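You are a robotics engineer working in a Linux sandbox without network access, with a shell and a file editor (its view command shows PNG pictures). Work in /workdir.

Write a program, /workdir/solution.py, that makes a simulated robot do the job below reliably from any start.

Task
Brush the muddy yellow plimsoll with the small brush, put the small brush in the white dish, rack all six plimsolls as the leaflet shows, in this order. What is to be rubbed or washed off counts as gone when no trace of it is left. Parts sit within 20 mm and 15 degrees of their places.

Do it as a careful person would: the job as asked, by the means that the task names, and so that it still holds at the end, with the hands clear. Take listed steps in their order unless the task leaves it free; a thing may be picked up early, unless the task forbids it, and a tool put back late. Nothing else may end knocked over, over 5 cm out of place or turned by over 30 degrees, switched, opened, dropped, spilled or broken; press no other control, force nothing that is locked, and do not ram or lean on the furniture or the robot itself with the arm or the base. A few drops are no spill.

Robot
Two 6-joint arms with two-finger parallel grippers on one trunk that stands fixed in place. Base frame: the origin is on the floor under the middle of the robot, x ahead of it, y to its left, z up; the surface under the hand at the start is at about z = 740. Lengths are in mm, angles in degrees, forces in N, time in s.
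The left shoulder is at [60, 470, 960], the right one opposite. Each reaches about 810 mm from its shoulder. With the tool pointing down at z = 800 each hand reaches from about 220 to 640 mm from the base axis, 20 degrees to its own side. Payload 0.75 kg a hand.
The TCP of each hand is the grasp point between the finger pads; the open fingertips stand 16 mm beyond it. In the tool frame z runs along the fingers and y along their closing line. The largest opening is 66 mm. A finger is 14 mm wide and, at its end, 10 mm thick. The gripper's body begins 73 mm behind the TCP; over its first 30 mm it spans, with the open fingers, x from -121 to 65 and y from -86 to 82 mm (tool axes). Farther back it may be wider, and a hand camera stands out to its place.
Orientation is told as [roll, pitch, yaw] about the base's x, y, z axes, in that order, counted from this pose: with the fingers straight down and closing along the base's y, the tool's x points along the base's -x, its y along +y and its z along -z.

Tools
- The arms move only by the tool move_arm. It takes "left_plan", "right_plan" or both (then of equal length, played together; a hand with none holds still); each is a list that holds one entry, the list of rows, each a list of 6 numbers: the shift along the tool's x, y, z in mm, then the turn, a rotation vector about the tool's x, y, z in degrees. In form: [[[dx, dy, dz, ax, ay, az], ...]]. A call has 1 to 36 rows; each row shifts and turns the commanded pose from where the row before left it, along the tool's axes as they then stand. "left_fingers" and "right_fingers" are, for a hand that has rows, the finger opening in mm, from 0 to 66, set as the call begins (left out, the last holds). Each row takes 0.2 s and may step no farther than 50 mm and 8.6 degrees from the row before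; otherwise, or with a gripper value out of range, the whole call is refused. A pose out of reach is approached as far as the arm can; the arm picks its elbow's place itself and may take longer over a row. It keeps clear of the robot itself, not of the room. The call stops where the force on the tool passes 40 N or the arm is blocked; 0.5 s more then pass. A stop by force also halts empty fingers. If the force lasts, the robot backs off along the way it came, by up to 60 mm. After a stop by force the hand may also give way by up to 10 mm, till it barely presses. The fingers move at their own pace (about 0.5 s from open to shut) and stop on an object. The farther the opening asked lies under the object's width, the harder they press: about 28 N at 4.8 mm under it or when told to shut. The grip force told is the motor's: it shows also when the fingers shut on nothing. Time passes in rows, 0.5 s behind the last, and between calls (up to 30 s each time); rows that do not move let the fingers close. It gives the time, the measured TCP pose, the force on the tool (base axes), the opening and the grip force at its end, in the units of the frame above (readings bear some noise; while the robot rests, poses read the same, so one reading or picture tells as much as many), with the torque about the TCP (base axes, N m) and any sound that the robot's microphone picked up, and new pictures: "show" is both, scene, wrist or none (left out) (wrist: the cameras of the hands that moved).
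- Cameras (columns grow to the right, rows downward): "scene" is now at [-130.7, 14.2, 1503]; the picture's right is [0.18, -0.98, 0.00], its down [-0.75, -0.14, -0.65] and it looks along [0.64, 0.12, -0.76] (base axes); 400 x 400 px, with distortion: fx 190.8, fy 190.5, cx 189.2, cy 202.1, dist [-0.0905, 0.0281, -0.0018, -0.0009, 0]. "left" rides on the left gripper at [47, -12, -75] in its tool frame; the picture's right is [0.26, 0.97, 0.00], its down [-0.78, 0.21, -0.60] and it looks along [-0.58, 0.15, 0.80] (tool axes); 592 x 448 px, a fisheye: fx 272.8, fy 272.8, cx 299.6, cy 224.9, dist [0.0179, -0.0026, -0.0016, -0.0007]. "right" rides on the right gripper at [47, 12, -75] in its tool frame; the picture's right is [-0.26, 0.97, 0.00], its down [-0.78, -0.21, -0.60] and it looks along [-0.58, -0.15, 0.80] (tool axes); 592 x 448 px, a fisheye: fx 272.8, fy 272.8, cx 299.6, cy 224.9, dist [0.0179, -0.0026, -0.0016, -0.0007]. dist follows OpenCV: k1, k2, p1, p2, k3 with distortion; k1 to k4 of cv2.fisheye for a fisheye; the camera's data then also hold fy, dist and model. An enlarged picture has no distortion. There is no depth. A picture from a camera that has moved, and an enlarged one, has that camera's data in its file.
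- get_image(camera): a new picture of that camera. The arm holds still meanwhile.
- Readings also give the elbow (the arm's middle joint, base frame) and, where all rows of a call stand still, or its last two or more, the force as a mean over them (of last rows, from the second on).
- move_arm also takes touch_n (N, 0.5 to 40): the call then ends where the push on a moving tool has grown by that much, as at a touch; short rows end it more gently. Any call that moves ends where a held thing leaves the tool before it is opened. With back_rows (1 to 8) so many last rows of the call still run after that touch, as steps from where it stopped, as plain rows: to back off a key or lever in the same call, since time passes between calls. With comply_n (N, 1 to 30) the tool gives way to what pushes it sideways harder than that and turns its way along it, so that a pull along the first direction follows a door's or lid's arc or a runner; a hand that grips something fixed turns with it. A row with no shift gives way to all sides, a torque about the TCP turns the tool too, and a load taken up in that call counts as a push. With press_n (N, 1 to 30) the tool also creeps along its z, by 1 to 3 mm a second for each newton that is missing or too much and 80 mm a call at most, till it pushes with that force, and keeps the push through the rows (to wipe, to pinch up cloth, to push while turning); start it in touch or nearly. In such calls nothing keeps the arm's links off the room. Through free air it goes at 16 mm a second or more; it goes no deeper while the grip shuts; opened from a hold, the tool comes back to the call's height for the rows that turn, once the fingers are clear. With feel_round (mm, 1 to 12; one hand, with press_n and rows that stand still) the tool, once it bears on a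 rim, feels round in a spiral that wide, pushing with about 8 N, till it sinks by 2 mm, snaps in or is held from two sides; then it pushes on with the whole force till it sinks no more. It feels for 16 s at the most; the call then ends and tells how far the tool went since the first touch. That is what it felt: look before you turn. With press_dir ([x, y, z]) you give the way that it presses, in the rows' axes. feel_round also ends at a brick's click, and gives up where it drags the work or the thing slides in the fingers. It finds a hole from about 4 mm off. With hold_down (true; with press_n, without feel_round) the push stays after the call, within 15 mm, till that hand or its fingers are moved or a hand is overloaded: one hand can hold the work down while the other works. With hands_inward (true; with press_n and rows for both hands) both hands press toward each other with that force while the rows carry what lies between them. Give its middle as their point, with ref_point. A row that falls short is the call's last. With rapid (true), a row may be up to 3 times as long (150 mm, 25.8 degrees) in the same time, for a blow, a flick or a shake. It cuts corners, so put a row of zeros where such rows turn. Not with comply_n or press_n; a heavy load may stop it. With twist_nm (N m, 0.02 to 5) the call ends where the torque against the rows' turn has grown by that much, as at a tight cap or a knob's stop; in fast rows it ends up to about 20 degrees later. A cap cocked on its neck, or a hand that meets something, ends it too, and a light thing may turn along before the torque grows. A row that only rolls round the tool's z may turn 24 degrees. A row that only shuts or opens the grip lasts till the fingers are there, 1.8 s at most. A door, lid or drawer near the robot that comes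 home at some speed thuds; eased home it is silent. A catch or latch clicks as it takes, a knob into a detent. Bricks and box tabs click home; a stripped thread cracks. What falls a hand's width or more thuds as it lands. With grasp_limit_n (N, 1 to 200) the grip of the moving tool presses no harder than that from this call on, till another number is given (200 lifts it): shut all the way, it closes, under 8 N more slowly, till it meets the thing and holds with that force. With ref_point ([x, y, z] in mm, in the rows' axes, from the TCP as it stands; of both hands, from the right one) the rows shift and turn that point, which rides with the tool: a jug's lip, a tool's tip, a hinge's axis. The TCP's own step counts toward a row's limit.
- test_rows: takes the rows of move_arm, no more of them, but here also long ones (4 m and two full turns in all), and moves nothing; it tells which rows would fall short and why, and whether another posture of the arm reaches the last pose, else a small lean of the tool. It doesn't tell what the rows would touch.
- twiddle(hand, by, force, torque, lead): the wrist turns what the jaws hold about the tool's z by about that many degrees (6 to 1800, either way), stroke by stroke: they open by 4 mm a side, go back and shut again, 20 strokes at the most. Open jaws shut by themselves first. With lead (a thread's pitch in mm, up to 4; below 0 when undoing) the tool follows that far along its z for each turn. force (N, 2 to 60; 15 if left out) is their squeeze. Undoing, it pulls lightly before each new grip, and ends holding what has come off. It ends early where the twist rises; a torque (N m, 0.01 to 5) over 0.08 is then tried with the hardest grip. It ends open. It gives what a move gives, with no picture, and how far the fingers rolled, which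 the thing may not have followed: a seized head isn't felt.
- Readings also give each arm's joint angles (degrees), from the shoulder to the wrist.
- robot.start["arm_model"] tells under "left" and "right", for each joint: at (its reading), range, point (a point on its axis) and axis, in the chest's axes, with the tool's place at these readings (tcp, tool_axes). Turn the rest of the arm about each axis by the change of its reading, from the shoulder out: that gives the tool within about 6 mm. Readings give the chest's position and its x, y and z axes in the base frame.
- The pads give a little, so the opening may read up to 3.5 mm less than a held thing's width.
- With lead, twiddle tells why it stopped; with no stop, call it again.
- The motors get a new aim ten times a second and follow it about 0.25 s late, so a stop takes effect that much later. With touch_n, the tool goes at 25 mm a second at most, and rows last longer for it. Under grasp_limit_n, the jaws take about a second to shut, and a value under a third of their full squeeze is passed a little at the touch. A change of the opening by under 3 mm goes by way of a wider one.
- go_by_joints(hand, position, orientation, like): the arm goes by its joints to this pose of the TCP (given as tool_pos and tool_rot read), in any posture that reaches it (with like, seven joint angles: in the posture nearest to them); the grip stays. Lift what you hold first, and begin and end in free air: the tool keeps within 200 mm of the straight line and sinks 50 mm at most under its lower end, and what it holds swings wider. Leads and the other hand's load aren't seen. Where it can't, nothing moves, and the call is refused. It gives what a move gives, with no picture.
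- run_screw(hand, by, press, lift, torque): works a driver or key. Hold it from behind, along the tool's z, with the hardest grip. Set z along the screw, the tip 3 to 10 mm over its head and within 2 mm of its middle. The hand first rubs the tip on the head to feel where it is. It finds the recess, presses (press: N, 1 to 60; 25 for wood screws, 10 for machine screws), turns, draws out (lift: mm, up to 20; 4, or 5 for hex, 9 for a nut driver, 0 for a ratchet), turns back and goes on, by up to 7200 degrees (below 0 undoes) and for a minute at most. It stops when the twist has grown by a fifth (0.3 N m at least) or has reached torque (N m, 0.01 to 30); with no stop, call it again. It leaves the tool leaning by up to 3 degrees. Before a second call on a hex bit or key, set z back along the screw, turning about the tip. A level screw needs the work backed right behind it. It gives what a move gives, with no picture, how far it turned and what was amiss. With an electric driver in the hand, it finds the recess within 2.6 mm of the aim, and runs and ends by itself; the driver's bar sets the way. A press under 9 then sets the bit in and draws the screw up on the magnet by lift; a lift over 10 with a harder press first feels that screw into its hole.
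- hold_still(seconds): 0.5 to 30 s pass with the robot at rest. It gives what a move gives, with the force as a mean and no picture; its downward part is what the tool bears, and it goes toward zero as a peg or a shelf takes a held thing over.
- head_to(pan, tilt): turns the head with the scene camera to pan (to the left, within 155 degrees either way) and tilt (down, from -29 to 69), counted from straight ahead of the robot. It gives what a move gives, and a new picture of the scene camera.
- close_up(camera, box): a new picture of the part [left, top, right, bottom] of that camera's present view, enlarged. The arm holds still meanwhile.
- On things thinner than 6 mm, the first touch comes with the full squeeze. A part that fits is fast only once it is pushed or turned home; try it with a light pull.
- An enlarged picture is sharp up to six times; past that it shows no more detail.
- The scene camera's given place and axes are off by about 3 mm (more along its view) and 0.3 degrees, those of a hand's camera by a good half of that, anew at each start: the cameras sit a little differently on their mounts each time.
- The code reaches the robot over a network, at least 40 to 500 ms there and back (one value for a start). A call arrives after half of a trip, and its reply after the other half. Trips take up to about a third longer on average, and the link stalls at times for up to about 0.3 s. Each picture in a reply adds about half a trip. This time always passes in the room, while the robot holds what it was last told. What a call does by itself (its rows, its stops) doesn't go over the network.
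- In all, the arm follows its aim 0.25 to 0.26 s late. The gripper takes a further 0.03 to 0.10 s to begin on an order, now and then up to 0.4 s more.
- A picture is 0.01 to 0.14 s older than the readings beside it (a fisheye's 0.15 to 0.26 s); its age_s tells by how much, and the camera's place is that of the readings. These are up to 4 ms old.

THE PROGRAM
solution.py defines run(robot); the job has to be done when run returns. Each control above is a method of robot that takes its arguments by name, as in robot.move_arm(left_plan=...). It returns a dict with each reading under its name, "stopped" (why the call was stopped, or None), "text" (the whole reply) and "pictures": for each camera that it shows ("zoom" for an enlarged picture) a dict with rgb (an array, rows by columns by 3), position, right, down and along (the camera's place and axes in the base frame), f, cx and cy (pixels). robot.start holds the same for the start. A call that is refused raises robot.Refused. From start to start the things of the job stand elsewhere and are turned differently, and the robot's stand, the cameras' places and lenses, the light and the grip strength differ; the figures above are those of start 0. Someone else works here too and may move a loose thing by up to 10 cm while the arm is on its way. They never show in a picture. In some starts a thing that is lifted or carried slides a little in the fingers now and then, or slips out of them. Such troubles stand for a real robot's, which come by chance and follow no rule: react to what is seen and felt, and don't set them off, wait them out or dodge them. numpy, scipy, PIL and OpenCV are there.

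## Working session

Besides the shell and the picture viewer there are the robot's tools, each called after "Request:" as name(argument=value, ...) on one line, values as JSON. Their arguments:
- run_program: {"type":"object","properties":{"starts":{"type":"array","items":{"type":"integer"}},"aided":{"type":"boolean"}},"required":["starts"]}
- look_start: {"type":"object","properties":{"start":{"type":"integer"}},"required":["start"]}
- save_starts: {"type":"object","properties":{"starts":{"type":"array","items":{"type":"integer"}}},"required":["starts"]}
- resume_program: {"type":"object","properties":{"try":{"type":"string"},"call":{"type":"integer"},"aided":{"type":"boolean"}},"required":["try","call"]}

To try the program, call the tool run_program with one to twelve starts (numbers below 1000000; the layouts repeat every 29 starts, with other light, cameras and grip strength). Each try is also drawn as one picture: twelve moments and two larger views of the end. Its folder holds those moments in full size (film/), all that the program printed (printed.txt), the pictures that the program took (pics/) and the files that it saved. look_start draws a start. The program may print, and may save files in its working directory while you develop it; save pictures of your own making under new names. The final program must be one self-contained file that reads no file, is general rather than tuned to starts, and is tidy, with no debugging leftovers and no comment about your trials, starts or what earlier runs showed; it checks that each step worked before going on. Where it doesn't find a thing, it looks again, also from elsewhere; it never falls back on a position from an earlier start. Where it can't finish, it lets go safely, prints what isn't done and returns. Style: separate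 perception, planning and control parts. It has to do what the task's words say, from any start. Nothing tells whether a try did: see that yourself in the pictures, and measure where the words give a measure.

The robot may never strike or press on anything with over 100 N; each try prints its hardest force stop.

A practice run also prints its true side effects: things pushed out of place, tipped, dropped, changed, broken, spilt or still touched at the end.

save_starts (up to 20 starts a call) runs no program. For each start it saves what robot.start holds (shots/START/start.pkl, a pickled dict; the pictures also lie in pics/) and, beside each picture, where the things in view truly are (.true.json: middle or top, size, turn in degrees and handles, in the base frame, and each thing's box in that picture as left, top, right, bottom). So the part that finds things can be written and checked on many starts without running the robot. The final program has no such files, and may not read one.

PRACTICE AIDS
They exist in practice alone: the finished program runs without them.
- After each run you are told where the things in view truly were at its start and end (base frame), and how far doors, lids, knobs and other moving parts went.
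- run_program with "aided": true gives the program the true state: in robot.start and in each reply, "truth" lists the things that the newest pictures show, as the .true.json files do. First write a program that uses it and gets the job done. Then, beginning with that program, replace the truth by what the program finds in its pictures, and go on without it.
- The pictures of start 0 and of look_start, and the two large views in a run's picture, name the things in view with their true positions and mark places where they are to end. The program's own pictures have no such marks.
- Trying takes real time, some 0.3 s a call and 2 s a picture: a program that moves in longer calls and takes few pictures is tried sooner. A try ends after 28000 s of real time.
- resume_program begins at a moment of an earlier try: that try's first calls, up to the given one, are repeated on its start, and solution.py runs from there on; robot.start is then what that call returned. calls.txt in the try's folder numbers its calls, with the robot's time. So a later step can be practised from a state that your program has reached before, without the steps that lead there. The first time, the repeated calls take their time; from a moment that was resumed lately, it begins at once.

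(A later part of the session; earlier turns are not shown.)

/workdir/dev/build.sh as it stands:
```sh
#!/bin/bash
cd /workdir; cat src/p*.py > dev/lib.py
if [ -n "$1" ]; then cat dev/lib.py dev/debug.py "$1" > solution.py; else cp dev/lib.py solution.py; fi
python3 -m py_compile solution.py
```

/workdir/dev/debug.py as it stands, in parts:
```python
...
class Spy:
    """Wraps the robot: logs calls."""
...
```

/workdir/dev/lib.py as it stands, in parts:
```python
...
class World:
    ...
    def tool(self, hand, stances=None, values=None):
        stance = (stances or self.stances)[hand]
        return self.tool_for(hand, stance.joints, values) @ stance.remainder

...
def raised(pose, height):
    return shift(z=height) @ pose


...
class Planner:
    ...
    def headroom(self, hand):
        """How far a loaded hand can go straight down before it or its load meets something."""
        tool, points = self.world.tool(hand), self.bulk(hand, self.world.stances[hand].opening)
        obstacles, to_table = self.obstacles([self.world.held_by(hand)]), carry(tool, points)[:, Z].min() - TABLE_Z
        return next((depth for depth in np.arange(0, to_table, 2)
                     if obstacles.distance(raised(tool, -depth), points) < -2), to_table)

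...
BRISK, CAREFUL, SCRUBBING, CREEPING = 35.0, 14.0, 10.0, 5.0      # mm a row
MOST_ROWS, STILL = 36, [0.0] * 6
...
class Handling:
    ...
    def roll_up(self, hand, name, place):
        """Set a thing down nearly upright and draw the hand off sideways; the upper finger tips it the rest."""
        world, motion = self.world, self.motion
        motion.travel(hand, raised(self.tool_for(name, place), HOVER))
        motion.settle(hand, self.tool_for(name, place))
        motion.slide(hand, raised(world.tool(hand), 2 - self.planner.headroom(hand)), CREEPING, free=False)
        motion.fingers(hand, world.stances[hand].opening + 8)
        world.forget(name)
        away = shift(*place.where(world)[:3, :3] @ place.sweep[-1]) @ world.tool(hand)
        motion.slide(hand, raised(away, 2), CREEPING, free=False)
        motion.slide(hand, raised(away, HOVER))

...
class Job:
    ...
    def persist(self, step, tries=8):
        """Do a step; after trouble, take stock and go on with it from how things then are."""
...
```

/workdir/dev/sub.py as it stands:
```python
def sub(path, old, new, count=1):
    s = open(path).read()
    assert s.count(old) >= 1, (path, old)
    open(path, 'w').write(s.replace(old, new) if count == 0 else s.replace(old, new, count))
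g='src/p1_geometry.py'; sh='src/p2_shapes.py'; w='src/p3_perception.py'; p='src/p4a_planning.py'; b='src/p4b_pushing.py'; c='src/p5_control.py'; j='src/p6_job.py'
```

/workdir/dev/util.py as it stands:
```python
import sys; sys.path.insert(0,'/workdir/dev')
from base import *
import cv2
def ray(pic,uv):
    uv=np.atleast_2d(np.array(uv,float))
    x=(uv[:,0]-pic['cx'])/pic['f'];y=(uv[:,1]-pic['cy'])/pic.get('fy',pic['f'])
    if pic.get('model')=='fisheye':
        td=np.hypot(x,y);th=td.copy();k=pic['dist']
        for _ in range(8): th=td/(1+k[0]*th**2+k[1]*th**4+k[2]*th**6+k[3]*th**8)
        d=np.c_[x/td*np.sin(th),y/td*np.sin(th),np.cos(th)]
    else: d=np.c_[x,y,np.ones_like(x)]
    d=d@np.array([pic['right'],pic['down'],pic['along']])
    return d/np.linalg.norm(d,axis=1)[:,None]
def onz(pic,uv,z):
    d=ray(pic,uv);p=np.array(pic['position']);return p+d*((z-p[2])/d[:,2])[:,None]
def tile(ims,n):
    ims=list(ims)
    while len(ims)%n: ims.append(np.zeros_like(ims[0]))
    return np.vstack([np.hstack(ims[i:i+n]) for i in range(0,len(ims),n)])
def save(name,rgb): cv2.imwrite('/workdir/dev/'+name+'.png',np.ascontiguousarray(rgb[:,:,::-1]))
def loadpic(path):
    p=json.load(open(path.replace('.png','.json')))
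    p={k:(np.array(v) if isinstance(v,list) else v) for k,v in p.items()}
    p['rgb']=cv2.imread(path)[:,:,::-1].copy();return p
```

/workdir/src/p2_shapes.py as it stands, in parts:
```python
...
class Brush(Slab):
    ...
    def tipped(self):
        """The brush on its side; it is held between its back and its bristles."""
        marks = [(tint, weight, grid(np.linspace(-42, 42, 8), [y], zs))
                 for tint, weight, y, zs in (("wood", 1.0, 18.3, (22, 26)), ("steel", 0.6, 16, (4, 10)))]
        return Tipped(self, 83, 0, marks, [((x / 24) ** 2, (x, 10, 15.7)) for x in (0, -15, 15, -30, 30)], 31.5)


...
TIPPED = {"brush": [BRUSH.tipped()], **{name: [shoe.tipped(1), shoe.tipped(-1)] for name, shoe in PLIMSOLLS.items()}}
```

Request:
run_program(starts=[38], aided=true)

```text
start 38: the program ran to its end; ended at 212 s after 98 calls; force stops 0; side effects: none; picture: runs/026_start38/film.png
truly, at the start (base frame, mm): small brush middle [601.0, -115.0, 756.0], turned 6.0 degrees; muddy yellow plimsoll middle [369.0, 118.0, 763.0], turned 175.0 degrees; dish top [546.0, -262.0, 744.0], turned -56.0 degrees; left red plimsoll middle [335.0, -105.0, 763.0], turned 6.0 degrees; right red plimsoll middle [338.0, 369.0, 763.0], turned -172.0 degrees; right yellow plimsoll middle [359.0, 255.0, 763.0], turned -156.0 degrees; left blue plimsoll middle [329.0, 4.0, 763.0], turned 168.0 degrees; right blue plimsoll middle [346.0, 560.0, 763.0], turned -40.0 degrees; white dish middle [546.0, -262.0, 748.0], turned -56.0 degrees; plimsoll leaflet middle [750.0, 232.0, 873.0], turned -87.0 degrees
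truly, at the end (base frame, mm): small brush middle [335.0, -179.0, 756.0], turned 172.0 degrees; muddy yellow plimsoll middle [369.0, 118.0, 763.0], turned 175.0 degrees; dish top [546.0, -262.0, 744.0], turned -56.0 degrees; left red plimsoll middle [357.0, -251.0, 763.0], turned 174.0 degrees; right red plimsoll middle [337.0, 369.0, 763.0], turned -170.0 degrees; right yellow plimsoll middle [359.0, 255.0, 763.0], turned -156.0 degrees; left blue plimsoll middle [329.0, 4.0, 763.0], turned 168.0 degrees; right blue plimsoll middle [346.0, 560.0, 763.0], turned -40.0 degrees
50.] run [ 0.1  5.3  1.2 -0.3 -6.8  0.6] lag [ 0.23 -0.06 -0.02 -0.03 -0.09  0.6 ]
  #81 t184 left rows 1 pos [364.5, 375.0, 801.5] F [1.7, -0.5, 3.2] w 54.8 g 0.0 
  obs 36 left leaflet:0/16 rrp:77/79 lyp:12/14 ryp:40/42 rbp:14/15
  #82 t186 left rows 7 pos [364.7, 374.7, 763.5] F [2.0, -0.9, 3.9] w 54.8 g 0.0 
     miss [ 0.7 -0.4 -0.2] q [  18.   21.  128.   -2.   31. -150.] run [-0.1  6.6  0.5  0.  -6.7  0.1] lag [ 0.12 -0.19  0.2   0.18 -0.33 -0.14]
  #83 t188 left rows 4 pos [364.5, 374.6, 763.3] F [-0.8, 1.3, 4.0] w 42.2 g 33.3 
  #84 t191 left rows 10 pos [362.7, 375.6, 832.6] F [0.1, -0.5, -7.3] w 35.7 g 33.1 
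     miss [-2.   0.6 -0.9] q [  18.    9.  126.   -2.   44. -150.] run [  0.1 -11.5  -1.9   0.1  13.4  -0.1] lag [ 0.06 -1.08 -1.05  0.26  0.29 -0.09]
trouble the right red plimsoll has slid in the left hand
  #85 t194 left rows 12 pos [364.1, 375.3, 783.0] F [-8.9, 2.8, 34.9] w 35.2 g 33.2 
     miss [1.6 0.  9.1] q [  18.   17.  128.   -2.   34. -150.] run [ -0.1   9.6   1.8  -0.1 -11.3   0.1] lag [ 0.08  1.49  0.08  0.4  -1.49  0.19]
  #86 t195 left rows 4 pos [363.5, 375.6, 774.1] F [1.5, -0.8, 3.5] w 47.2 g 0.1 
  #87 t198 left rows 10 pos [364.2, 375.8, 844.2] F [0.0, -0.1, -6.3] w 47.2 g 0.0 
     miss [ 0.5 -0.2 -0.1] q [  18.    8.  125.   -1.   47. -150.] run [  0.1 -11.2  -2.4   0.2  13.6  -0.2] lag [ 0.33 -1.29 -0.65 -0.35  0.05  0.88]
  #88 t204 left rows 27 pos [253.7, 596.7, 1081.6] F [0.9, 0.1, -4.2] w 47.2 g 0.0 
     miss [-0.2 -0.8 -0.2] q [-32. -25. 110.  -2.  94. -29.] run [-49.9 -32.1 -15.6  -0.2  47.1 121.2] lag [-0.22 -0.79 -0.9   0.05  0.17  0.08]
  #89 t205 left rows 1 pos [253.8, 596.8, 1081.8] F [0.3, -0.2, -4.4] w 47.2 g 0.0 
  obs 37 scene dish:93/94 brush:44/46 lrp:61/61
  obs 38 scene rack:122/122 lyp:96/104 ryp:98/115 lbp:96/103
  obs 39 scene rack:114/114 lyp:72/80 ryp:100/115
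  obs 40 scene rack:49/49 lyp:96/104 lbp:96/103
  obs 41 scene rack:12/12 rbp:83/89
  obs 42 scene dish:42/43 lbp:17/17 brush:66/69 lrp:100/103
  obs 43 scene dish:42/43 lbp:17/17 brush:66/69 lrp:100/104
  search 15 scene rrp (331,374,-0 y-169 t0) [1.5s]
  obs 44 scene rack:71/71 ryp:98/115 rbp:44/45 rrp:96/105
STOCK rack(527,206,0 y0 t0) leaflet(662,234,0 y6 t0) dish(543,-255,0 y35 t1) lyp(365,124,0 y175 t1) ryp(353,260,0 y-155 t1) lbp(326,9,-0 y168 t0) rbp(339,564,-0 y-40 t0) brush(333,-175,-0 y172 t0) lrp(355,-246,-0 y175 t0) rrp(331,374,-0 y-169 t0)
  #98 t212 left rows 1 pos [253.8, 597.0, 1083.4] F [0.9, 0.6, -2.3] w 47.2 g 0.1
```

```bash
cd /workdir; grep -vE "^  (obs|   miss|search [0-9]+ scene)|^STOCK" runs/026_start38/printed.txt | awk '/^TIP/{f=1} f' | grep -v "rows 1 " | cut -c1-150 | head -50
```

```text
TIP brush right 4.711705743275749 (325,-183,34 y-180 t58)
  #26 t68 right rows 14 pos [568.1, -115.2, 838.7] F [3.1, 1.4, 3.9] w 52.9 g 0.1 
  #28 t71 right rows 7 pos [564.7, -109.8, 801.5] F [6.2, 5.1, 1.5] w 52.9 g 0.0 
  #29 t73 right rows 6 pos [567.0, -111.5, 802.6] F [15.9, 12.3, -3.5] w 52.9 g 0.0 
  #31 t77 right rows 9 pos [566.0, -112.6, 764.8] F [-7.4, -5.1, 3.0] w 52.9 g 0.0 
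  #32 t78 right rows 4 pos [567.3, -111.7, 764.1] F [10.1, 7.5, 4.3] w 34.7 g 33.0 
  #33 t81 right rows 11 pos [565.9, -112.0, 830.8] F [-1.0, -0.2, -5.1] w 34.7 g 33.3 
  #35 t90 right rows 32 pos [355.3, -207.7, 848.9] F [1.3, 0.8, 2.5] w 34.7 g 32.5 
  #36 t93 right rows 10 pos [355.7, -207.8, 780.1] F [-4.6, -1.8, 3.6] w 34.7 g 32.8 
  #37 t94 right rows 6 pos [356.2, -207.4, 774.4] F [-6.1, -2.5, 3.3] w 34.7 g 33.0 
  #38 t96 right rows 4 pos [356.1, -207.5, 774.2] F [0.1, 0.3, -0.3] w 42.8 g 0.1 
  #39 t100 right rows 16 pos [357.6, -257.8, 775.9] F [6.1, 1.5, -7.3] w 42.8 g 0.0 
  #40 t103 right rows 9 pos [356.9, -258.7, 845.5] F [6.0, 1.4, -6.4] w 42.8 g 0.1 
  #41 t109 right rows 29 pos [247.7, -569.0, 1082.5] F [0.5, 0.1, -5.2] w 42.8 g 0.1 
TIP left red plimsoll right 0.8854196975080837 (350,-250,40 y-180 t58)
  #53 t126 right rows 30 pos [307.0, -99.7, 835.1] F [-4.6, -6.1, 2.8] w 54.8 g 0.1 
  #55 t130 right rows 7 pos [308.2, -97.9, 803.2] F [1.9, 1.8, 2.7] w 54.8 g 0.2 
  #57 t133 right rows 7 pos [307.6, -98.6, 764.0] F [1.9, 2.2, 3.0] w 54.8 g 0.0 
  #58 t135 right rows 4 pos [307.5, -99.0, 763.7] F [-2.4, -4.6, 4.3] w 42.0 g 33.1 
  #59 t137 right rows 10 pos [306.9, -101.0, 829.0] F [0.3, -0.5, -6.1] w 42.0 g 33.4 
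  #61 t146 right rows 30 pos [372.0, -277.1, 854.6] F [7.3, -0.2, -6.7] w 42.0 g 32.8 
  #62 t148 right rows 11 pos [368.9, -278.3, 783.8] F [-4.3, -0.6, 4.4] w 42.0 g 33.0 
  #63 t151 right rows 7 pos [369.6, -279.6, 772.2] F [-4.7, -0.4, 4.8] w 42.0 g 32.8 
  #64 t153 right rows 4 pos [370.0, -279.5, 773.0] F [-0.9, -0.9, 0.9] w 49.9 g 0.0 
  #65 t157 right rows 17 pos [368.8, -330.6, 775.1] F [2.5, 0.4, -6.2] w 49.9 g 0.0 
  #66 t159 right rows 9 pos [371.0, -331.4, 842.7] F [4.8, 0.1, -6.2] w 49.9 g 0.0 
  #67 t163 right rows 15 pos [248.9, -570.4, 1081.7] F [1.1, 0.1, -5.7] w 49.9 g 0.1 
TIP right red plimsoll left 0.11681020255977992 (350,374,40 y23 t58)
  #78 t179 left rows 28 pos [362.8, 376.0, 835.4] F [0.7, -0.1, 3.7] w 54.8 g 0.0 
  #80 t183 left rows 7 pos [364.7, 375.0, 801.6] F [2.1, -1.4, 3.8] w 54.8 g 0.1 
  #82 t186 left rows 7 pos [364.7, 374.7, 763.5] F [2.0, -0.9, 3.9] w 54.8 g 0.0 
  #83 t188 left rows 4 pos [364.5, 374.6, 763.3] F [-0.8, 1.3, 4.0] w 42.2 g 33.3 
  #84 t191 left rows 10 pos [362.7, 375.6, 832.6] F [0.1, -0.5, -7.3] w 35.7 g 33.1 
trouble the right red plimsoll has slid in the left hand
  #85 t194 left rows 12 pos [364.1, 375.3, 783.0] F [-8.9, 2.8, 34.9] w 35.2 g 33.2 
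  #86 t195 left rows 4 pos [363.5, 375.6, 774.1] F [1.5, -0.8, 3.5] w 47.2 g 0.1 
  #87 t198 left rows 10 pos [364.2, 375.8, 844.2] F [0.0, -0.1, -6.3] w 47.2 g 0.0 
  #88 t204 left rows 27 pos [253.7, 596.7, 1081.6] F [0.9, 0.1, -4.2] w 47.2 g 0.0 
```

View /workdir/runs/026_start38/film.png

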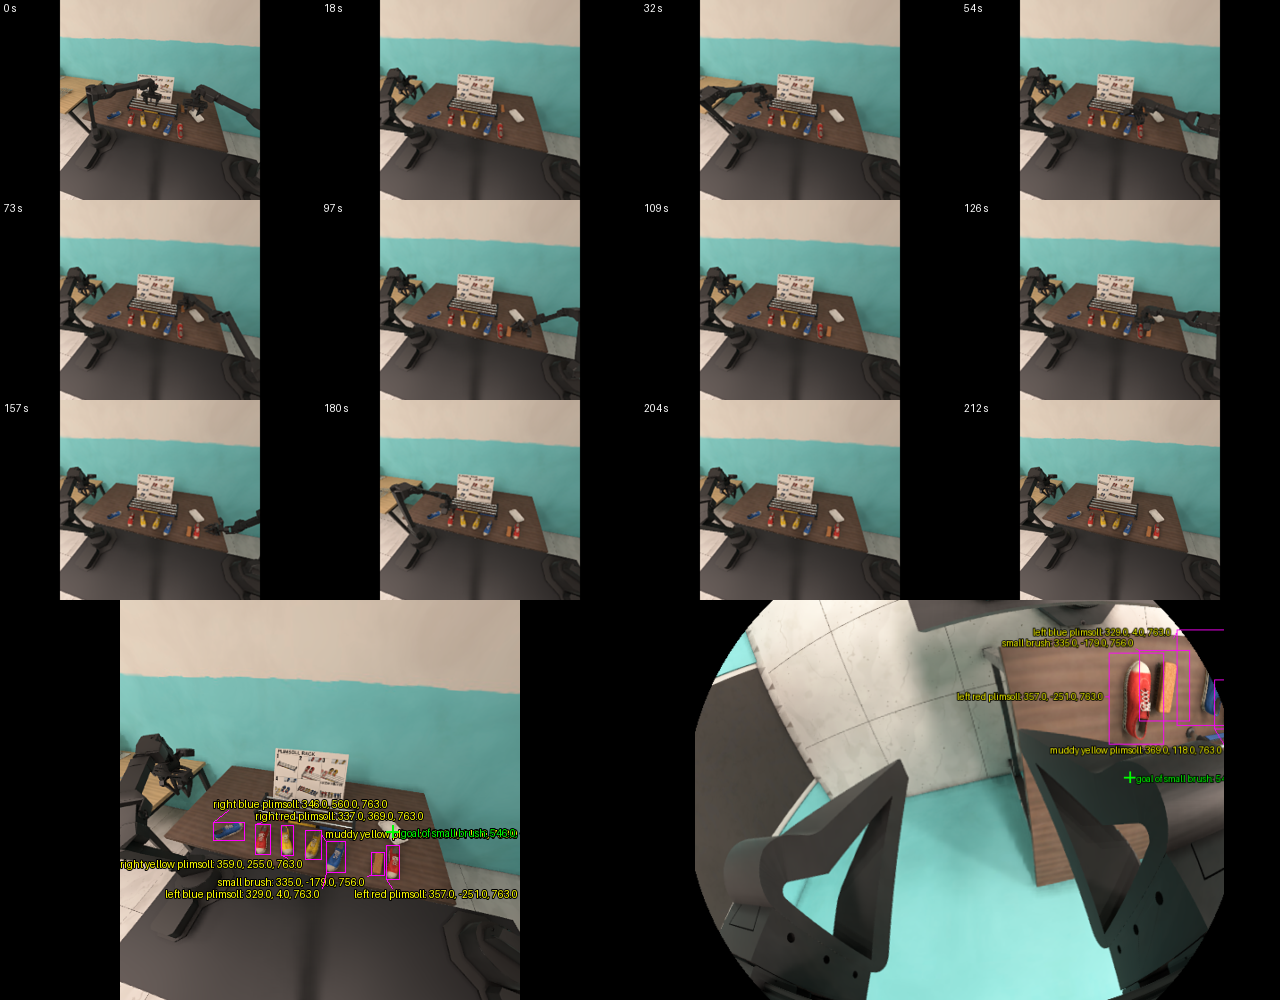

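```bash
cd /workdir; sed -n '370,386p' runs/023_start12/calls.txt | cut -c1-120; sed -n '480,490p' runs/024_start31/calls.txt | cut -c1-120; cat > /tmp/e.py <<'E'
exec(open('dev/sub.py').read())
sub(c,"raised(world.tool(hand), 2 - self.planner.headroom(hand)), CREEPING","raised(world.tool(hand), -self.planner.headroom(hand)), CREEPING")
sub(sh,"(x, 10, 15.7)","(x, 13, 15.7)")
E
python3 /tmp/e.py; cat > dev/e2.py <<'E'
def resumed(robot):
    robot = Spy(robot)
    r = robot.move_arm(left_plan=[[STILL]], right_plan=[[STILL]], show='both')
    robot.start = r
    return robot
def run(robot):
    robot = resumed(robot); job = Job(robot)
    for n in TIPPED: job.world.last_seen[n] = np.array([350., 0, 740])
    job.brushing.clean_looks = 2
    job.persist(job.take_stock, 4)
E
./dev/build.sh dev/e2.py
```

```text
370 1082.2 s move_arm
371 1083.0 s move_arm
372 1091.4 s move_arm
373 1092.2 s move_arm
374 1098.4 s move_arm
375 1103.8 s move_arm
376 1103.9 s close_up
377 1104.5 s close_up
378 1105.9 s close_up
379 1107.4 s close_up
380 1108.4 s close_up
381 1114.9 s move_arm
382 1115.7 s move_arm
383 1121.1 s move_arm
384 1121.9 s move_arm
385 1127.8 s move_arm
386 1128.6 s move_arm
480 1168.7 s move_arm
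481 1170.5 s move_arm
482 1173.6 s move_arm
483 1178.9 s move_arm
484 1179.2 s close_up
485 1180.1 s close_up
486 1181.0 s close_up
487 1181.8 s close_up
488 1182.9 s close_up
489 1183.7 s close_up
490 1184.6 s close_up
```

Request:
resume_program(try="023_start12", call=375, aided=true)

```text
start 12: the program ran to its end; ended at 1176 s after 26 calls; force stops 1, the hardest at 51 N; side effects: none; picture: runs/027_start12/film.png
truly, at the start (base frame, mm): small brush middle [550.0, -250.0, 756.0], turned -32.0 degrees; muddy yellow plimsoll middle [304.0, 24.0, 763.0], turned 179.0 degrees; dish top [535.0, -413.0, 744.0], turned -114.0 degrees; left red plimsoll middle [298.0, -265.0, 763.0], turned 1.0 degrees; right red plimsoll middle [300.0, 219.0, 763.0], turned -169.0 degrees; right yellow plimsoll middle [321.0, 119.0, 763.0], turned -169.0 degrees; left blue plimsoll middle [294.0, -85.0, 763.0], turned -169.0 degrees; right blue plimsoll middle [326.0, 424.0, 763.0], turned -24.0 degrees; white dish middle [535.0, -413.0, 748.0], turned -114.0 degrees; plimsoll leaflet middle [726.0, 122.0, 873.0], turned -85.0 degrees
truly, at the end (base frame, mm): small brush middle [531.0, -411.0, 760.0], turned -22.0 degrees; muddy yellow plimsoll middle [490.0, 88.0, 825.0], turned 3.0 degrees; dish top [535.0, -413.0, 744.0], turned -114.0 degrees; left red plimsoll middle [470.0, 251.0, 825.0], turned 5.0 degrees; right red plimsoll middle [488.0, 176.0, 825.0], turned -1.0 degrees; right yellow plimsoll middle [483.0, 12.0, 825.0], turned -2.0 degrees; left blue plimsoll middle [294.0, -85.0, 763.0], turned -169.0 degrees; right blue plimsoll middle [387.0, 409.0, 763.0], turned -19.0 degrees; plimsoll leaflet middle [726.0, 122.0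, 873.0], turned -85.0 degrees
1 pos [393.3, 301.1, 926.5] F [-3.5, 1.7, 0.4] w 65.9 g 0.2 
  obs 8 left rack:37/46 leaflet:5/13 dish:52/80 lrp:43/62 rrp:72/83 lyp:61/80 ryp:64/76 lbp:24/26 rbp:42/42
  #17 t1148 left rows 16 pos [254.7, 599.9, 1080.8] F [3.9, 3.5, 1.9] w 65.9 g 0.0 
     miss [-1.8 -0.8 -0.3] q [-34. -24. 110.   1.  93. -33.] run [-60.8 -31.3   2.6  -0.2  28.3  15.8] lag [-0.39 -0.6  -0.29  0.28  0.03 -0.16]
  #18 t1152 right rows 22 pos [360.1, -70.6, 958.9] F [-6.5, -8.6, -0.7] w 65.9 g 0.0 
     miss [ 0.9 -1.2 -1.1] q [53. 30. 66. -0. 84. -0.] run [ 82.1  57.8 -41.7  -1.3 -14.8  33. ] lag [ 0.23 -0.28 -1.03 -0.1   0.01  0.27]
  #19 t1153 right rows 1 pos [360.2, -70.5, 958.9] F [-5.1, -7.5, -0.9] w 65.9 g 0.1 
  obs 9 right rack:99/105 leaflet:7/12 dish:36/36 lrp:22/28 rrp:43/51 lyp:83/91 ryp:83/95 lbp:69/72
  #20 t1158 right rows 12 pos [363.0, -64.8, 921.1] F [1.2, 1.1, 2.9] w 65.9 g 0.0 
     miss [-0.3 -1.4 -1.4] q [ 54.  32.  70.  -2.  77. -54.] run [  0.8   2.2   3.3  -1.6  -6.5 -53.5] lag [ 0.21 -0.24 -0.28 -0.09  0.05 -0.14]
  #21 t1158 right rows 1 pos [362.9, -64.9, 920.9] F [0.3, 0.8, 3.2] w 65.9 g 0.0 
  obs 10 right rack:74/80 lrp:29/46 rrp:26/42 lyp:32/34 ryp:40/45 lbp:87/94 rbp:38/54
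  #22 t1163 right rows 18 pos [363.5, -61.7, 920.9] F [-4.2, -5.7, -1.9] w 65.9 g 0.1 
     miss [ 0.8  1.6 -1.1] q [54. 32. 69. -2. 77. 47.] run [  0.3  -0.   -0.2  -0.4  -0.1 100.4] lag [ 0.11 -0.58 -0.57 -0.    0.16  0.27]
  #23 t1164 right rows 1 pos [363.5, -61.7, 920.9] F [-3.9, -6.4, -1.5] w 65.9 g 0.1 
  obs 11 right rack:121/125 leaflet:11/11 ryp:26/26 lbp:70/70
  #24 t1170 right rows 22 pos [254.2, -562.5, 1080.9] F [5.3, -1.7, 3.4] w 65.9 g 0.0 
     miss [-1.   0.6  1.6] q [-24. -28. 113.  -2.  94. -28.] run [-77.9 -60.1  43.5   0.1  16.6 -74.5] lag [-0.09 -0.38 -0.14 -0.05  0.26 -0.02]
  #25 t1175 left rows 24 pos [321.0, 48.0, 962.0] F [-5.9, 9.4, -1.7] w 65.9 g 0.0 
     miss [-1.7  0.4 -0.2] q [58. 28. 68.  1. 82.  1.] run [ 92.   52.7 -41.9   0.5 -11.1  33.5] lag [ 0.14 -0.26 -1.    0.05 -0.08  0.11]
  #26 t1176 left rows 1 pos [321.0, 47.9, 962.0] F [-4.3, 9.0, -1.7] w 65.9 g 0.1 
  obs 12 left rack:158/167 dish:69/94 lrp:55/55 rrp:87/98 lyp:21/21 ryp:48/50 lbp:48/48
  search 12 left brush (525,-413,0 y-25 t0) [1.3s]
STOCK rack(476,51,1 y-0 t0) leaflet(633,113,0 y6 t0) dish(526,-412,-0 y156 t0) lrp(464,251,63 y6 t0) rrp(482,176,63 y-1 t0) lyp(483,89,63 y3 t0) ryp(476,12,63 y-3 t0) lbp(287,-84,0 y-169 t0) rbp(382,410,-0 y-20 t0) brush(525,-413,0 y-25 t0)
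```

Request:
resume_program(try="024_start31", call=483, aided=true)

```text
start 31: the program ran to its end; ended at 2444 s after 423 calls; force stops 0; side effects: none; picture: runs/028_start31/film.png
truly, at the start (base frame, mm): small brush middle [503.0, -131.0, 756.0], turned 0.0 degrees; muddy yellow plimsoll middle [348.0, 166.0, 763.0], turned 173.0 degrees; dish top [427.0, -253.0, 744.0], turned -89.0 degrees; left red plimsoll middle [342.0, -143.0, 763.0], turned -10.0 degrees; right red plimsoll middle [360.0, 397.0, 763.0], turned 179.0 degrees; right yellow plimsoll middle [360.0, 252.0, 763.0], turned 178.0 degrees; left blue plimsoll middle [337.0, 22.0, 763.0], turned 174.0 degrees; right blue plimsoll middle [437.0, 589.0, 763.0], turned 24.0 degrees; white dish middle [427.0, -253.0, 748.0], turned -89.0 degrees
truly, at the end (base frame, mm): small brush middle [548.0, -115.0, 756.0], turned 22.0 degrees; muddy yellow plimsoll middle [333.0, 160.0, 763.0], turned -138.0 degrees; dish top [434.0, -258.0, 744.0], turned -90.0 degrees; left red plimsoll middle [342.0, -143.0, 763.0], turned -10.0 degrees; right red plimsoll middle [360.0, 397.0, 763.0], turned 179.0 degrees; right yellow plimsoll middle [360.0, 252.0, 763.0], turned 178.0 degrees; left blue plimsoll middle [337.0, 22.0, 763.0], turned 174.0 degrees; right blue plimsoll middle [437.0, 589.0, 763.0], turned 24.0 degrees
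lbp:90/100
  search 162 left brush none [0.9s]
  #412 t2409 left rows 11 pos [263.3, 11.6, 964.4] F [-5.7, 11.1, -2.8] w 66.1 g 0.2 
     miss [-0.5  1.1  1. ] q [66. 29. 67.  1. 83. -4.] run [ 23.9  27.2 -47.2   0.   20.3  50.6] lag [ 0.14 -0.31 -0.85  0.19  0.31  0.66]
  #413 t2410 left rows 1 pos [263.3, 11.5, 964.5] F [-5.6, 10.3, -2.7] w 66.1 g 0.2 
  obs 199 left rack:92/92 dish:94/94 lrp:87/97 lyp:82/107 ryp:16/18 lbp:85/88
  search 163 left brush none [1.3s]
  #414 t2415 left rows 11 pos [263.0, 12.1, 926.9] F [0.5, -1.8, 3.6] w 66.1 g 0.1 
     miss [-0.8  1.4 -1.5] q [66. 31. 71.  1. 77. 47.] run [-0.   1.5  4.4 -0.  -5.7 50.3] lag [ 0.08 -0.66  0.58  0.25 -0.69  0.52]
  #415 t2416 left rows 1 pos [262.9, 12.2, 926.6] F [-0.1, -1.7, 3.2] w 66.1 g 0.1 
  obs 200 left rack:84/84 lrp:16/16 rrp:76/86 lyp:54/64 ryp:50/61 lbp:91/100 rbp:11/11
  search 164 left brush none [1.3s]
  #416 t2423 left rows 18 pos [264.2, 8.3, 928.9] F [-1.6, 3.1, -0.4] w 66.1 g 0.1 
     miss [ 0.4 -2.4  0.5] q [ 66.  31.  71.   1.  77. -53.] run [  -0.1   -0.1   -0.2    0.1   -0.3 -100. ] lag [ 0.03 -0.81 -0.22  0.17 -0.29 -0.03]
  #417 t2424 left rows 1 pos [264.2, 8.2, 928.9] F [-1.7, 4.2, 1.3] w 66.1 g 0.1 
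  obs 201 left rack:33/33 lrp:37/37 lbp:94/94
  search 165 left brush none [1.4s]
  #418 t2432 left rows 25 pos [340.6, 589.7, 963.6] F [7.4, 2.8, 1.1] w 66.1 g 0.1 
     miss [ 1.9 -0.4  0.6] q [-24.  -8. 118.   2.  68.  -4.] run [-89.9 -38.8  47.5   0.3  -8.2  49.1] lag [-0.41 -1.54  0.7  -0.19 -0.18  0.33]
  #419 t2433 left rows 1 pos [340.4, 589.6, 963.6] F [7.4, 2.5, 0.6] w 66.1 g 0.1 
  obs 202 left rack:31/31 rrp:57/63 rbp:88/88
  search 166 left brush none [0.0s]
  #420 t2437 left rows 11 pos [338.6, 589.7, 926.2] F [0.9, 0.6, 3.6] w 66.1 g 0.0 
     miss [ 0.2 -0.3 -1.8] q [-24.  -5. 122.   1.  61.  46.] run [-0.   2.8  4.4 -0.3 -6.7 49.8] lag [-0.45 -0.55  0.52 -0.05 -0.08  0.07]
  #421 t2438 left rows 1 pos [338.4, 589.7, 926.0] F [2.0, 0.4, 3.1] w 66.1 g 0.0 
  obs 203 left rbp:59/59
  search 167 left brush none [0.0s]
  #422 t2443 left rows 18 pos [340.3, 591.1, 931.0] F [-0.4, -0.9, -4.3] w 66.1 g 0.0 
     miss [1.9 1.1 3. ] q [-24.  -5. 122.   1.  62. -54.] run [  -0.    -0.2   -0.2   -0.1    0.3 -100.3] lag [-0.45 -1.49 -0.02  0.07 -0.16 -0.3 ]
  #423 t2444 left rows 1 pos [340.5, 591.2, 931.3] F [0.0, -0.8, -3.9] w 66.1 g 0.0 
  obs 204 left rack:17/17 leaflet:4/11 rrp:19/19 rbp:88/88
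  search 168 left brush none [0.5s]
trouble: not found: the brush
```

```bash
cd /workdir; export OMP_NUM_THREADS=1; grep -vE "^  (#|   miss)" runs/028_start31/printed.txt | head -32 | cut -c1-140; cat dev/sheet.py; python3 dev/sheet.py runs/028_start31 2 3 4 12 13 14 15 16
```

```text
  search 1 scene rack (531,201,0 y0 t0) [0.4s]
  search 2 scene leaflet (693,185,0 y-8 t0) [0.4s]
  search 3 scene dish (432,-259,-0 y-0 t0) [0.4s]
  search 4 scene lrp none [1.5s]
  search 5 scene lrp (339,-143,0 y-10 t0) [1.2s]
  search 6 scene rrp (357,395,-0 y180 t0) [1.5s]
  search 7 scene lyp (330,159,0 y-138 t0) [1.9s]
  search 8 scene ryp (356,250,0 y178 t0) [1.9s]
  search 9 scene lbp none [1.4s]
  search 10 scene lbp (335,21,-0 y174 t0) [1.5s]
  search 11 scene rbp (434,586,-0 y24 t0) [1.4s]
  search 12 scene brush (496,-97,-0 y-175 t2) [1.0s]
  obs 1 scene dish:94/94 lrp:90/90 brush:36/42
  obs 2 scene rack:72/76 rrp:97/105 ryp:76/84 rbp:48/48
  obs 3 scene rack:18/18 dish:63/63 lrp:90/90 lbp:39/39 brush:50/53
  obs 4 scene rack:109/112 rrp:73/78 lyp:99/104 ryp:98/106
  obs 5 scene rack:20/20 rrp:65/73 rbp:86/98
  obs 6 scene rack:66/66 lrp:20/20 lyp:61/66 lbp:101/106 brush:58/61
  obs 7 scene rack:60/60 dish:47/47 lrp:64/64 lbp:84/84 brush:72/78
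  obs 8 left rack:60/60 leaflet:11/11 rrp:101/105 lyp:44/51 ryp:51/62 rbp:48/50
  obs 9 left rack:53/53 rrp:91/91 ryp:32/32 rbp:74/78
  obs 10 left rack:217/224 rrp:99/102 lyp:17/20 ryp:48/50 rbp:94/97
  obs 11 right rack:214/221 leaflet:0/12 dish:62/62 lrp:77/83 lyp:28/46 ryp:22/38 lbp:100/104 brush:34/35
  obs 12 right rack:58/62 lrp:39/39 rrp:53/66 lyp:51/80 ryp:40/52 lbp:92/98 rbp:36/45 brush:64/65
  obs 13 right rack:56/61 dish:34/34 lrp:63/69 lyp:37/51 ryp:33/35 lbp:89/89 brush:69/73
PUSH right open 57 [ 435.3 -110.9  770.4] -> [ 471.4 -147.   770.4] axis [-0.   0.3 -1. ] from (497,-97,0 y-175 t0) expect (519,-114,0 y-151
  obs 14 right rack:38/43 dish:32/32 lrp:37/39 lbp:30/30 brush:71/73
  obs 15 right rack:22/25 dish:23/23 lrp:40/40 lbp:27/27 brush:68/73
  search 13 right brush (510,-115,-1 y-154 t3) [1.0s]
PUSHED to (510,-115,-1 y-154 t3)
RIGHT brush roll 83 from (510,-115,-1 y-154 t3) right cost 0.2 to (575,-115,26 y-180 t48) grasp x 0 axis [-0.2 -0.1 -1. ] [3s]
  obs 16 right rack:12/12 dish:24/24 brush:72/74
import sys; sys.path.insert(0,'/workdir/dev')
from util import *
import glob
run=glob.glob(f'/workdir/runs/{int(sys.argv[1]):03d}_*')[int(os.environ.get('K',0))] if sys.argv[1].isdigit() else sys.argv[1]
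ims=[]
for a in sys.argv[2:]:
    f=f'{run}/obs{int(a):03d}.jpg' if a.isdigit() else sorted(glob.glob(f'{run}/{a}*'))[-1]
    im=cv2.imread(f)[:,:,::-1];k=min(592/im.shape[1],448/im.shape[0]);im=cv2.resize(im,None,fx=k,fy=k)
    c=np.zeros((448,592,3),np.uint8);c[:im.shape[0],:im.shape[1]]=im;cv2.putText(c,a,(3,14),0,.5,(255,255,0));ims.append(c)
save('m',tile(ims,min(3,len(ims))))
```

View /workdir/dev/m.png

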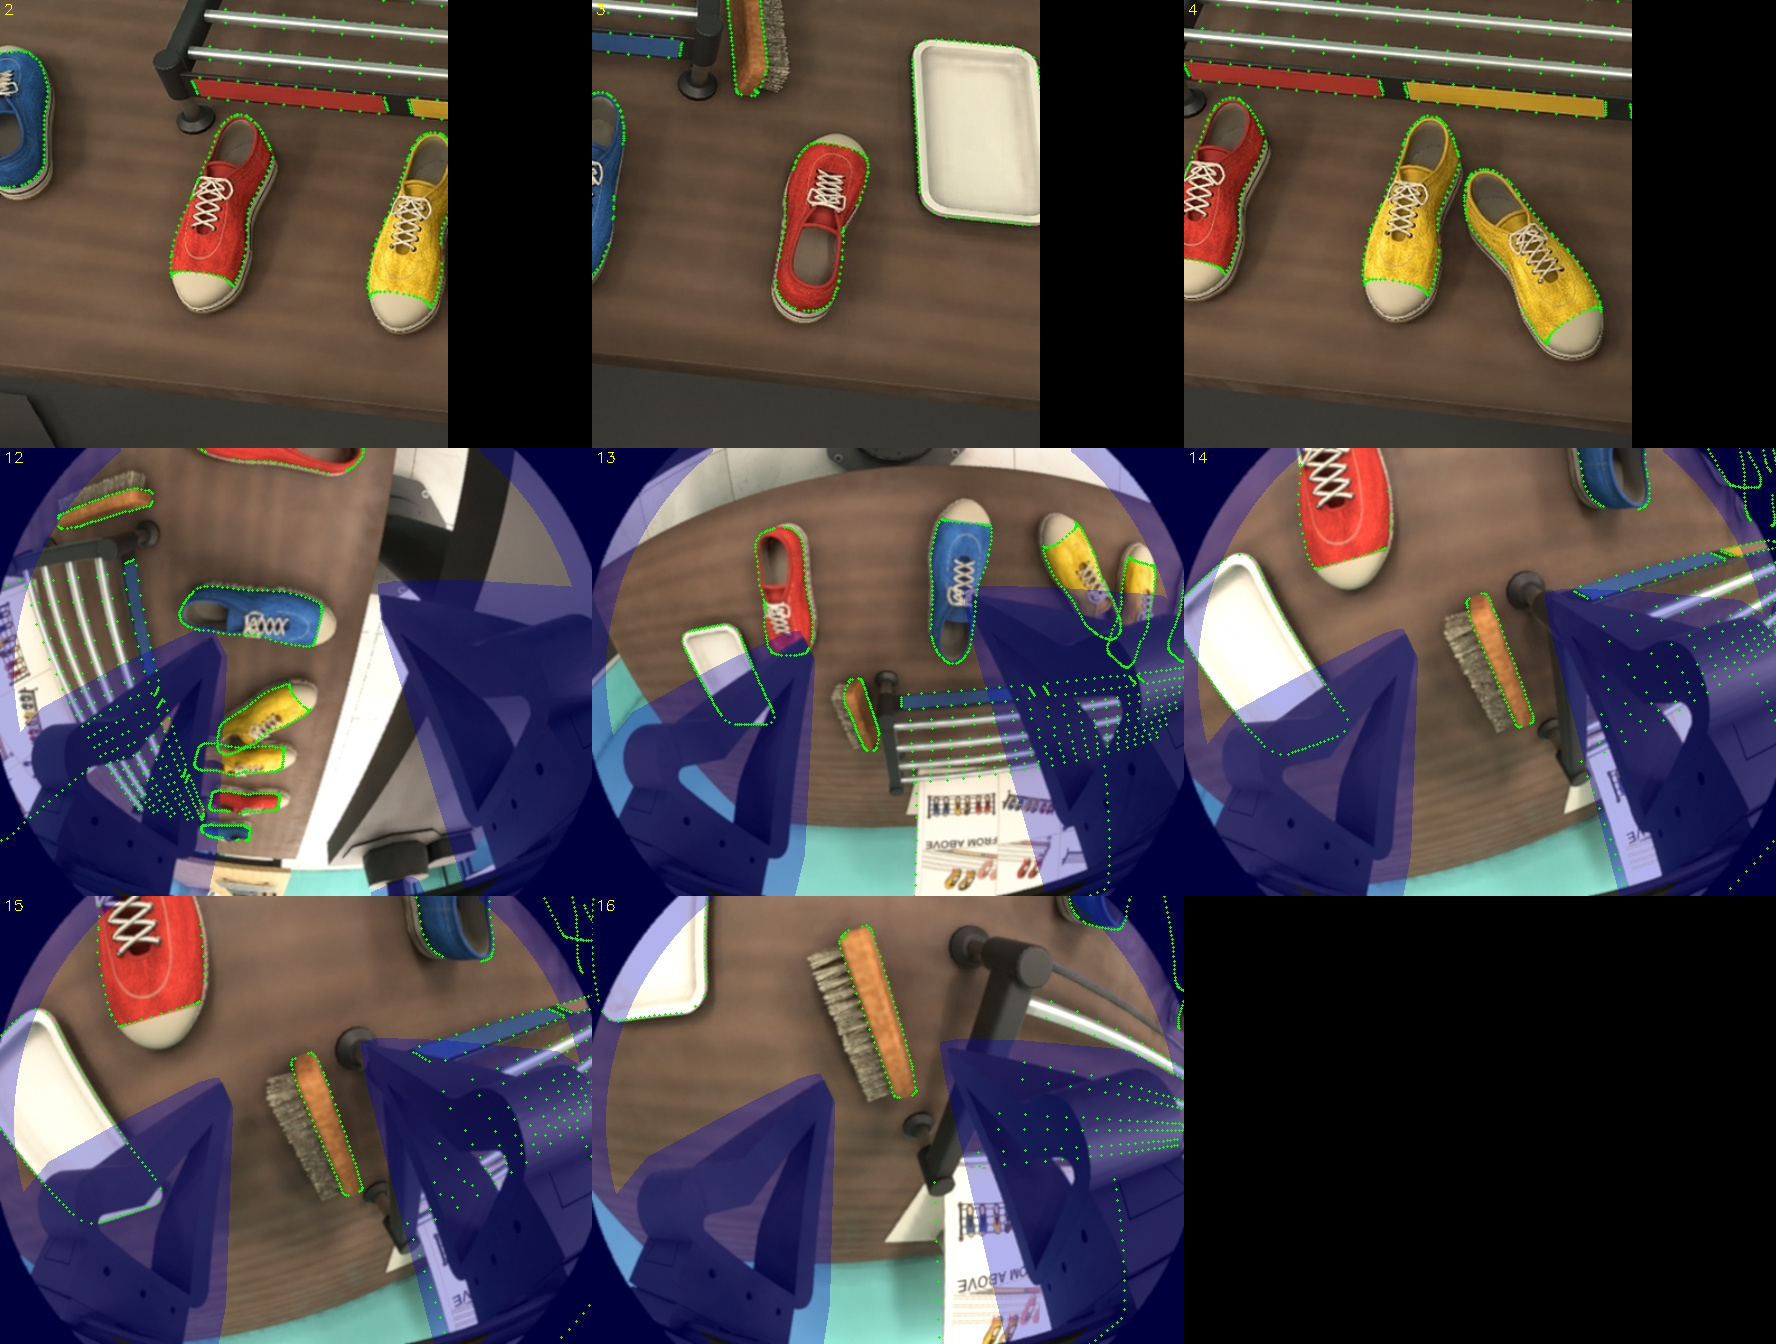

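```bash
cd /workdir; export OMP_NUM_THREADS=1; grep -vE "^  (   miss)" runs/028_start31/printed.txt | awk '/^RIGHT/{f=1} f' | head -28 | cut -c1-140;  python3 dev/sheet.py runs/028_start31 18 26 27
```

```text
RIGHT brush roll 83 from (510,-115,-1 y-154 t3) right cost 0.2 to (575,-115,26 y-180 t48) grasp x 0 axis [-0.2 -0.1 -1. ] [3s]
  #35 t1275 right rows 8 pos [516.1, -119.4, 840.6] F [-13.5, -8.1, -0.1] w 48.0 g 0.0 
  #36 t1276 right rows 1 pos [516.2, -119.3, 840.7] F [-11.9, -7.6, 0.2] w 48.0 g 0.1 
  obs 16 right rack:12/12 dish:24/24 brush:72/74
  #37 t1279 right rows 7 pos [515.0, -117.3, 808.3] F [-1.1, -0.4, 3.3] w 48.0 g 0.1 
  #38 t1280 right rows 1 pos [514.9, -117.3, 808.0] F [-0.4, -1.0, 2.5] w 48.0 g 0.1 
  obs 17 right dish:15/15 brush:70/74
  #39 t1283 right rows 7 pos [515.2, -117.0, 769.9] F [0.0, 0.2, 2.9] w 48.0 g 0.0 
  #40 t1285 right rows 4 pos [514.8, -115.8, 769.5] F [2.3, 1.1, 4.6] w 30.9 g 28.8 
  #41 t1288 right rows 11 pos [514.9, -117.5, 836.0] F [0.4, 1.1, -5.4] w 30.9 g 28.7 
  #42 t1289 right rows 1 pos [515.0, -117.5, 836.5] F [0.8, 0.1, -6.3] w 30.9 g 28.8 
  obs 18 right rack:25/25 dish:22/22 brush:50/52 grip [-1.5 -1.5 -1.3  2.1  1.9 -0. ]
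  #43 t1294 right rows 14 pos [580.1, -137.5, 858.8] F [2.3, -0.4, 2.3] w 30.9 g 28.9 
  #44 t1296 right rows 10 pos [581.1, -136.8, 788.7] F [-10.1, -2.5, 5.0] w 30.9 g 28.9 
  #45 t1298 right rows 6 pos [581.1, -136.8, 782.0] F [-8.5, -2.8, 4.0] w 30.9 g 29.1 
  #46 t1300 right rows 4 pos [581.3, -136.7, 782.0] F [-10.3, -2.6, 3.9] w 38.9 g 0.1 
  #47 t1305 right rows 17 pos [581.8, -186.4, 784.3] F [9.0, 2.5, -6.2] w 38.9 g 0.1 
  #48 t1307 right rows 9 pos [581.4, -188.1, 850.5] F [11.4, 4.0, -5.5] w 38.9 g 0.0 
  #49 t1312 right rows 21 pos [254.9, -552.5, 1080.0] F [5.1, -1.6, 2.5] w 65.8 g 0.1 
  obs 19 scene dish:94/94 lrp:90/90
  obs 20 scene rack:18/18 dish:63/63 lrp:90/90 lbp:39/39
  obs 21 scene rack:71/76 rrp:98/106 ryp:77/85 rbp:48/48
  obs 22 scene rack:83/83 lyp:99/104 ryp:98/106 lbp:66/71
  obs 23 scene rack:104/108 rrp:74/79 lyp:99/104 ryp:98/106
  obs 24 scene rack:63/63 lrp:25/25 lyp:57/62 lbp:101/105
  obs 25 scene rack:16/18 rrp:57/65 rbp:87/98
  search 14 scene brush (573,-119,0 y179 t1) [0.9s]
  obs 26 scene rack:52/52 dish:44/44 lrp:35/35 lbp:48/49 brush:75/78
```

View /workdir/dev/m.png

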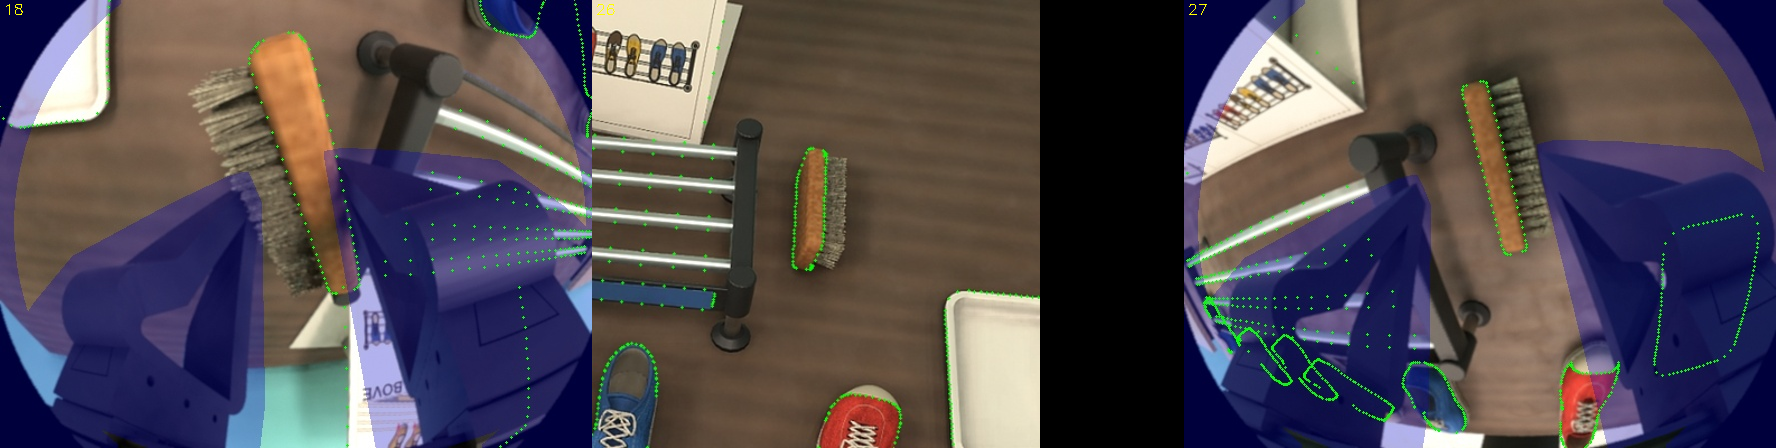

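```bash
cd /workdir; export OMP_NUM_THREADS=1; grep -vE "^  (   miss|obs|search [0-9]+ [a-z]+ brush none)" runs/028_start31/printed.txt | grep -v "rows 1 " | awk '/search 14/{f=1} f' | head -32 | cut -c1-140; grep -c obs runs/028_start31/printed.txt; grep -n "trouble" runs/028_start31/printed.txt;  python3 dev/sheet.py runs/028_start31 37 38 39 40 41 42
```

```text
  search 14 scene brush (573,-119,0 y179 t1) [0.9s]
RIGHT brush roll 83 from (573,-119,0 y179 t1) right cost 0.7 to (550,-144,26 y-158 t48) grasp x 0 axis [-0.3 -0.1 -0.9] [3s]
  #59 t1330 right rows 28 pos [577.0, -122.1, 839.6] F [-11.3, -8.0, 2.2] w 47.8 g 0.1 
  #61 t1334 right rows 7 pos [580.0, -122.8, 809.6] F [1.9, 2.2, 2.5] w 47.8 g 0.0 
  #63 t1338 right rows 7 pos [580.9, -124.2, 769.8] F [2.2, 2.5, 2.4] w 47.8 g 0.0 
  #64 t1340 right rows 4 pos [580.9, -124.4, 769.3] F [-4.5, -3.1, 3.9] w 31.2 g 29.0 
  #65 t1343 right rows 11 pos [579.9, -124.5, 834.8] F [1.2, 0.7, -5.4] w 31.2 g 28.8 
  #67 t1353 right rows 36 pos [550.8, -148.3, 845.9] F [5.6, 3.0, -2.7] w 31.2 g 29.1 
  #68 t1357 right rows 16 pos [566.9, -164.4, 864.7] F [10.2, 2.5, -4.1] w 31.2 g 28.9 
  #69 t1360 right rows 11 pos [569.4, -164.4, 791.9] F [-10.9, -3.6, 3.9] w 31.2 g 28.7 
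  #70 t1362 right rows 5 pos [570.3, -164.4, 787.2] F [-10.4, -2.5, 4.3] w 31.2 g 28.9 
  #71 t1364 right rows 4 pos [571.2, -164.4, 787.5] F [-5.3, -1.4, 3.3] w 39.0 g 0.1 
  #72 t1368 right rows 15 pos [589.9, -211.5, 788.8] F [-12.1, -1.7, 4.5] w 39.0 g 0.0 
  #73 t1371 right rows 10 pos [589.9, -212.5, 854.0] F [13.6, 3.3, -5.5] w 39.0 g 0.1 
  #74 t1377 right rows 28 pos [255.3, -553.2, 1083.3] F [4.5, -2.5, 3.4] w 66.3 g 0.0 
  #85 t1393 right rows 19 pos [478.5, -194.2, 961.7] F [-10.9, -7.3, -1.7] w 66.3 g 0.1 
  #87 t1399 right rows 11 pos [481.2, -195.0, 926.5] F [0.8, 0.4, 3.2] w 66.3 g 0.1 
  #89 t1406 right rows 18 pos [480.8, -195.9, 922.3] F [1.4, 1.4, 1.7] w 66.3 g 0.0 
  #91 t1412 right rows 13 pos [424.1, -125.6, 964.0] F [-1.4, -1.8, -3.9] w 66.3 g 0.0 
  #93 t1418 right rows 12 pos [425.2, -127.0, 925.9] F [2.5, 2.0, 3.0] w 66.3 g 0.1 
  #95 t1426 right rows 18 pos [425.7, -126.8, 926.4] F [-8.8, -8.3, -2.2] w 66.3 g 0.1 
  #97 t1433 right rows 20 pos [254.2, -552.0, 1085.6] F [6.3, -1.5, 3.5] w 66.3 g 0.0 
  #98 t1437 left rows 14 pos [470.4, 425.4, 965.1] F [-9.3, 0.8, -1.3] w 65.8 g 0.1 
  #100 t1443 left rows 11 pos [471.9, 424.5, 928.6] F [3.0, 0.9, 2.7] w 65.8 g 0.0 
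  #102 t1449 left rows 18 pos [473.6, 425.7, 932.1] F [-1.4, 0.8, -4.0] w 65.8 g 0.0 
  #104 t1454 left rows 10 pos [480.2, 229.8, 966.7] F [-9.7, 5.5, -2.0] w 65.8 g 0.1 
  #106 t1460 left rows 11 pos [479.5, 226.9, 930.6] F [1.9, -1.1, 2.5] w 65.8 g 0.2 
  #108 t1468 left rows 18 pos [479.7, 228.6, 929.6] F [7.6, -4.6, -1.1] w 65.8 g 0.1 
  #110 t1475 left rows 19 pos [252.1, 600.1, 1085.0] F [4.6, 3.1, 3.2] w 65.8 g 0.1 
  #111 t1480 right rows 18 pos [481.1, -230.1, 962.0] F [-7.8, -5.3, -0.9] w 66.3 g 0.1 
  #113 t1486 right rows 11 pos [481.5, -231.3, 926.6] F [2.2, 0.4, 3.4] w 66.3 g 0.1 
  #115 t1493 right rows 18 pos [479.4, -228.8, 923.3] F [-4.4, -2.4, -1.4] w 66.3 g 0.2 
206
328:trouble: not found: the brush
523:trouble: not found: the brush
718:trouble: not found: the brush
948:trouble: not found: the brush
```

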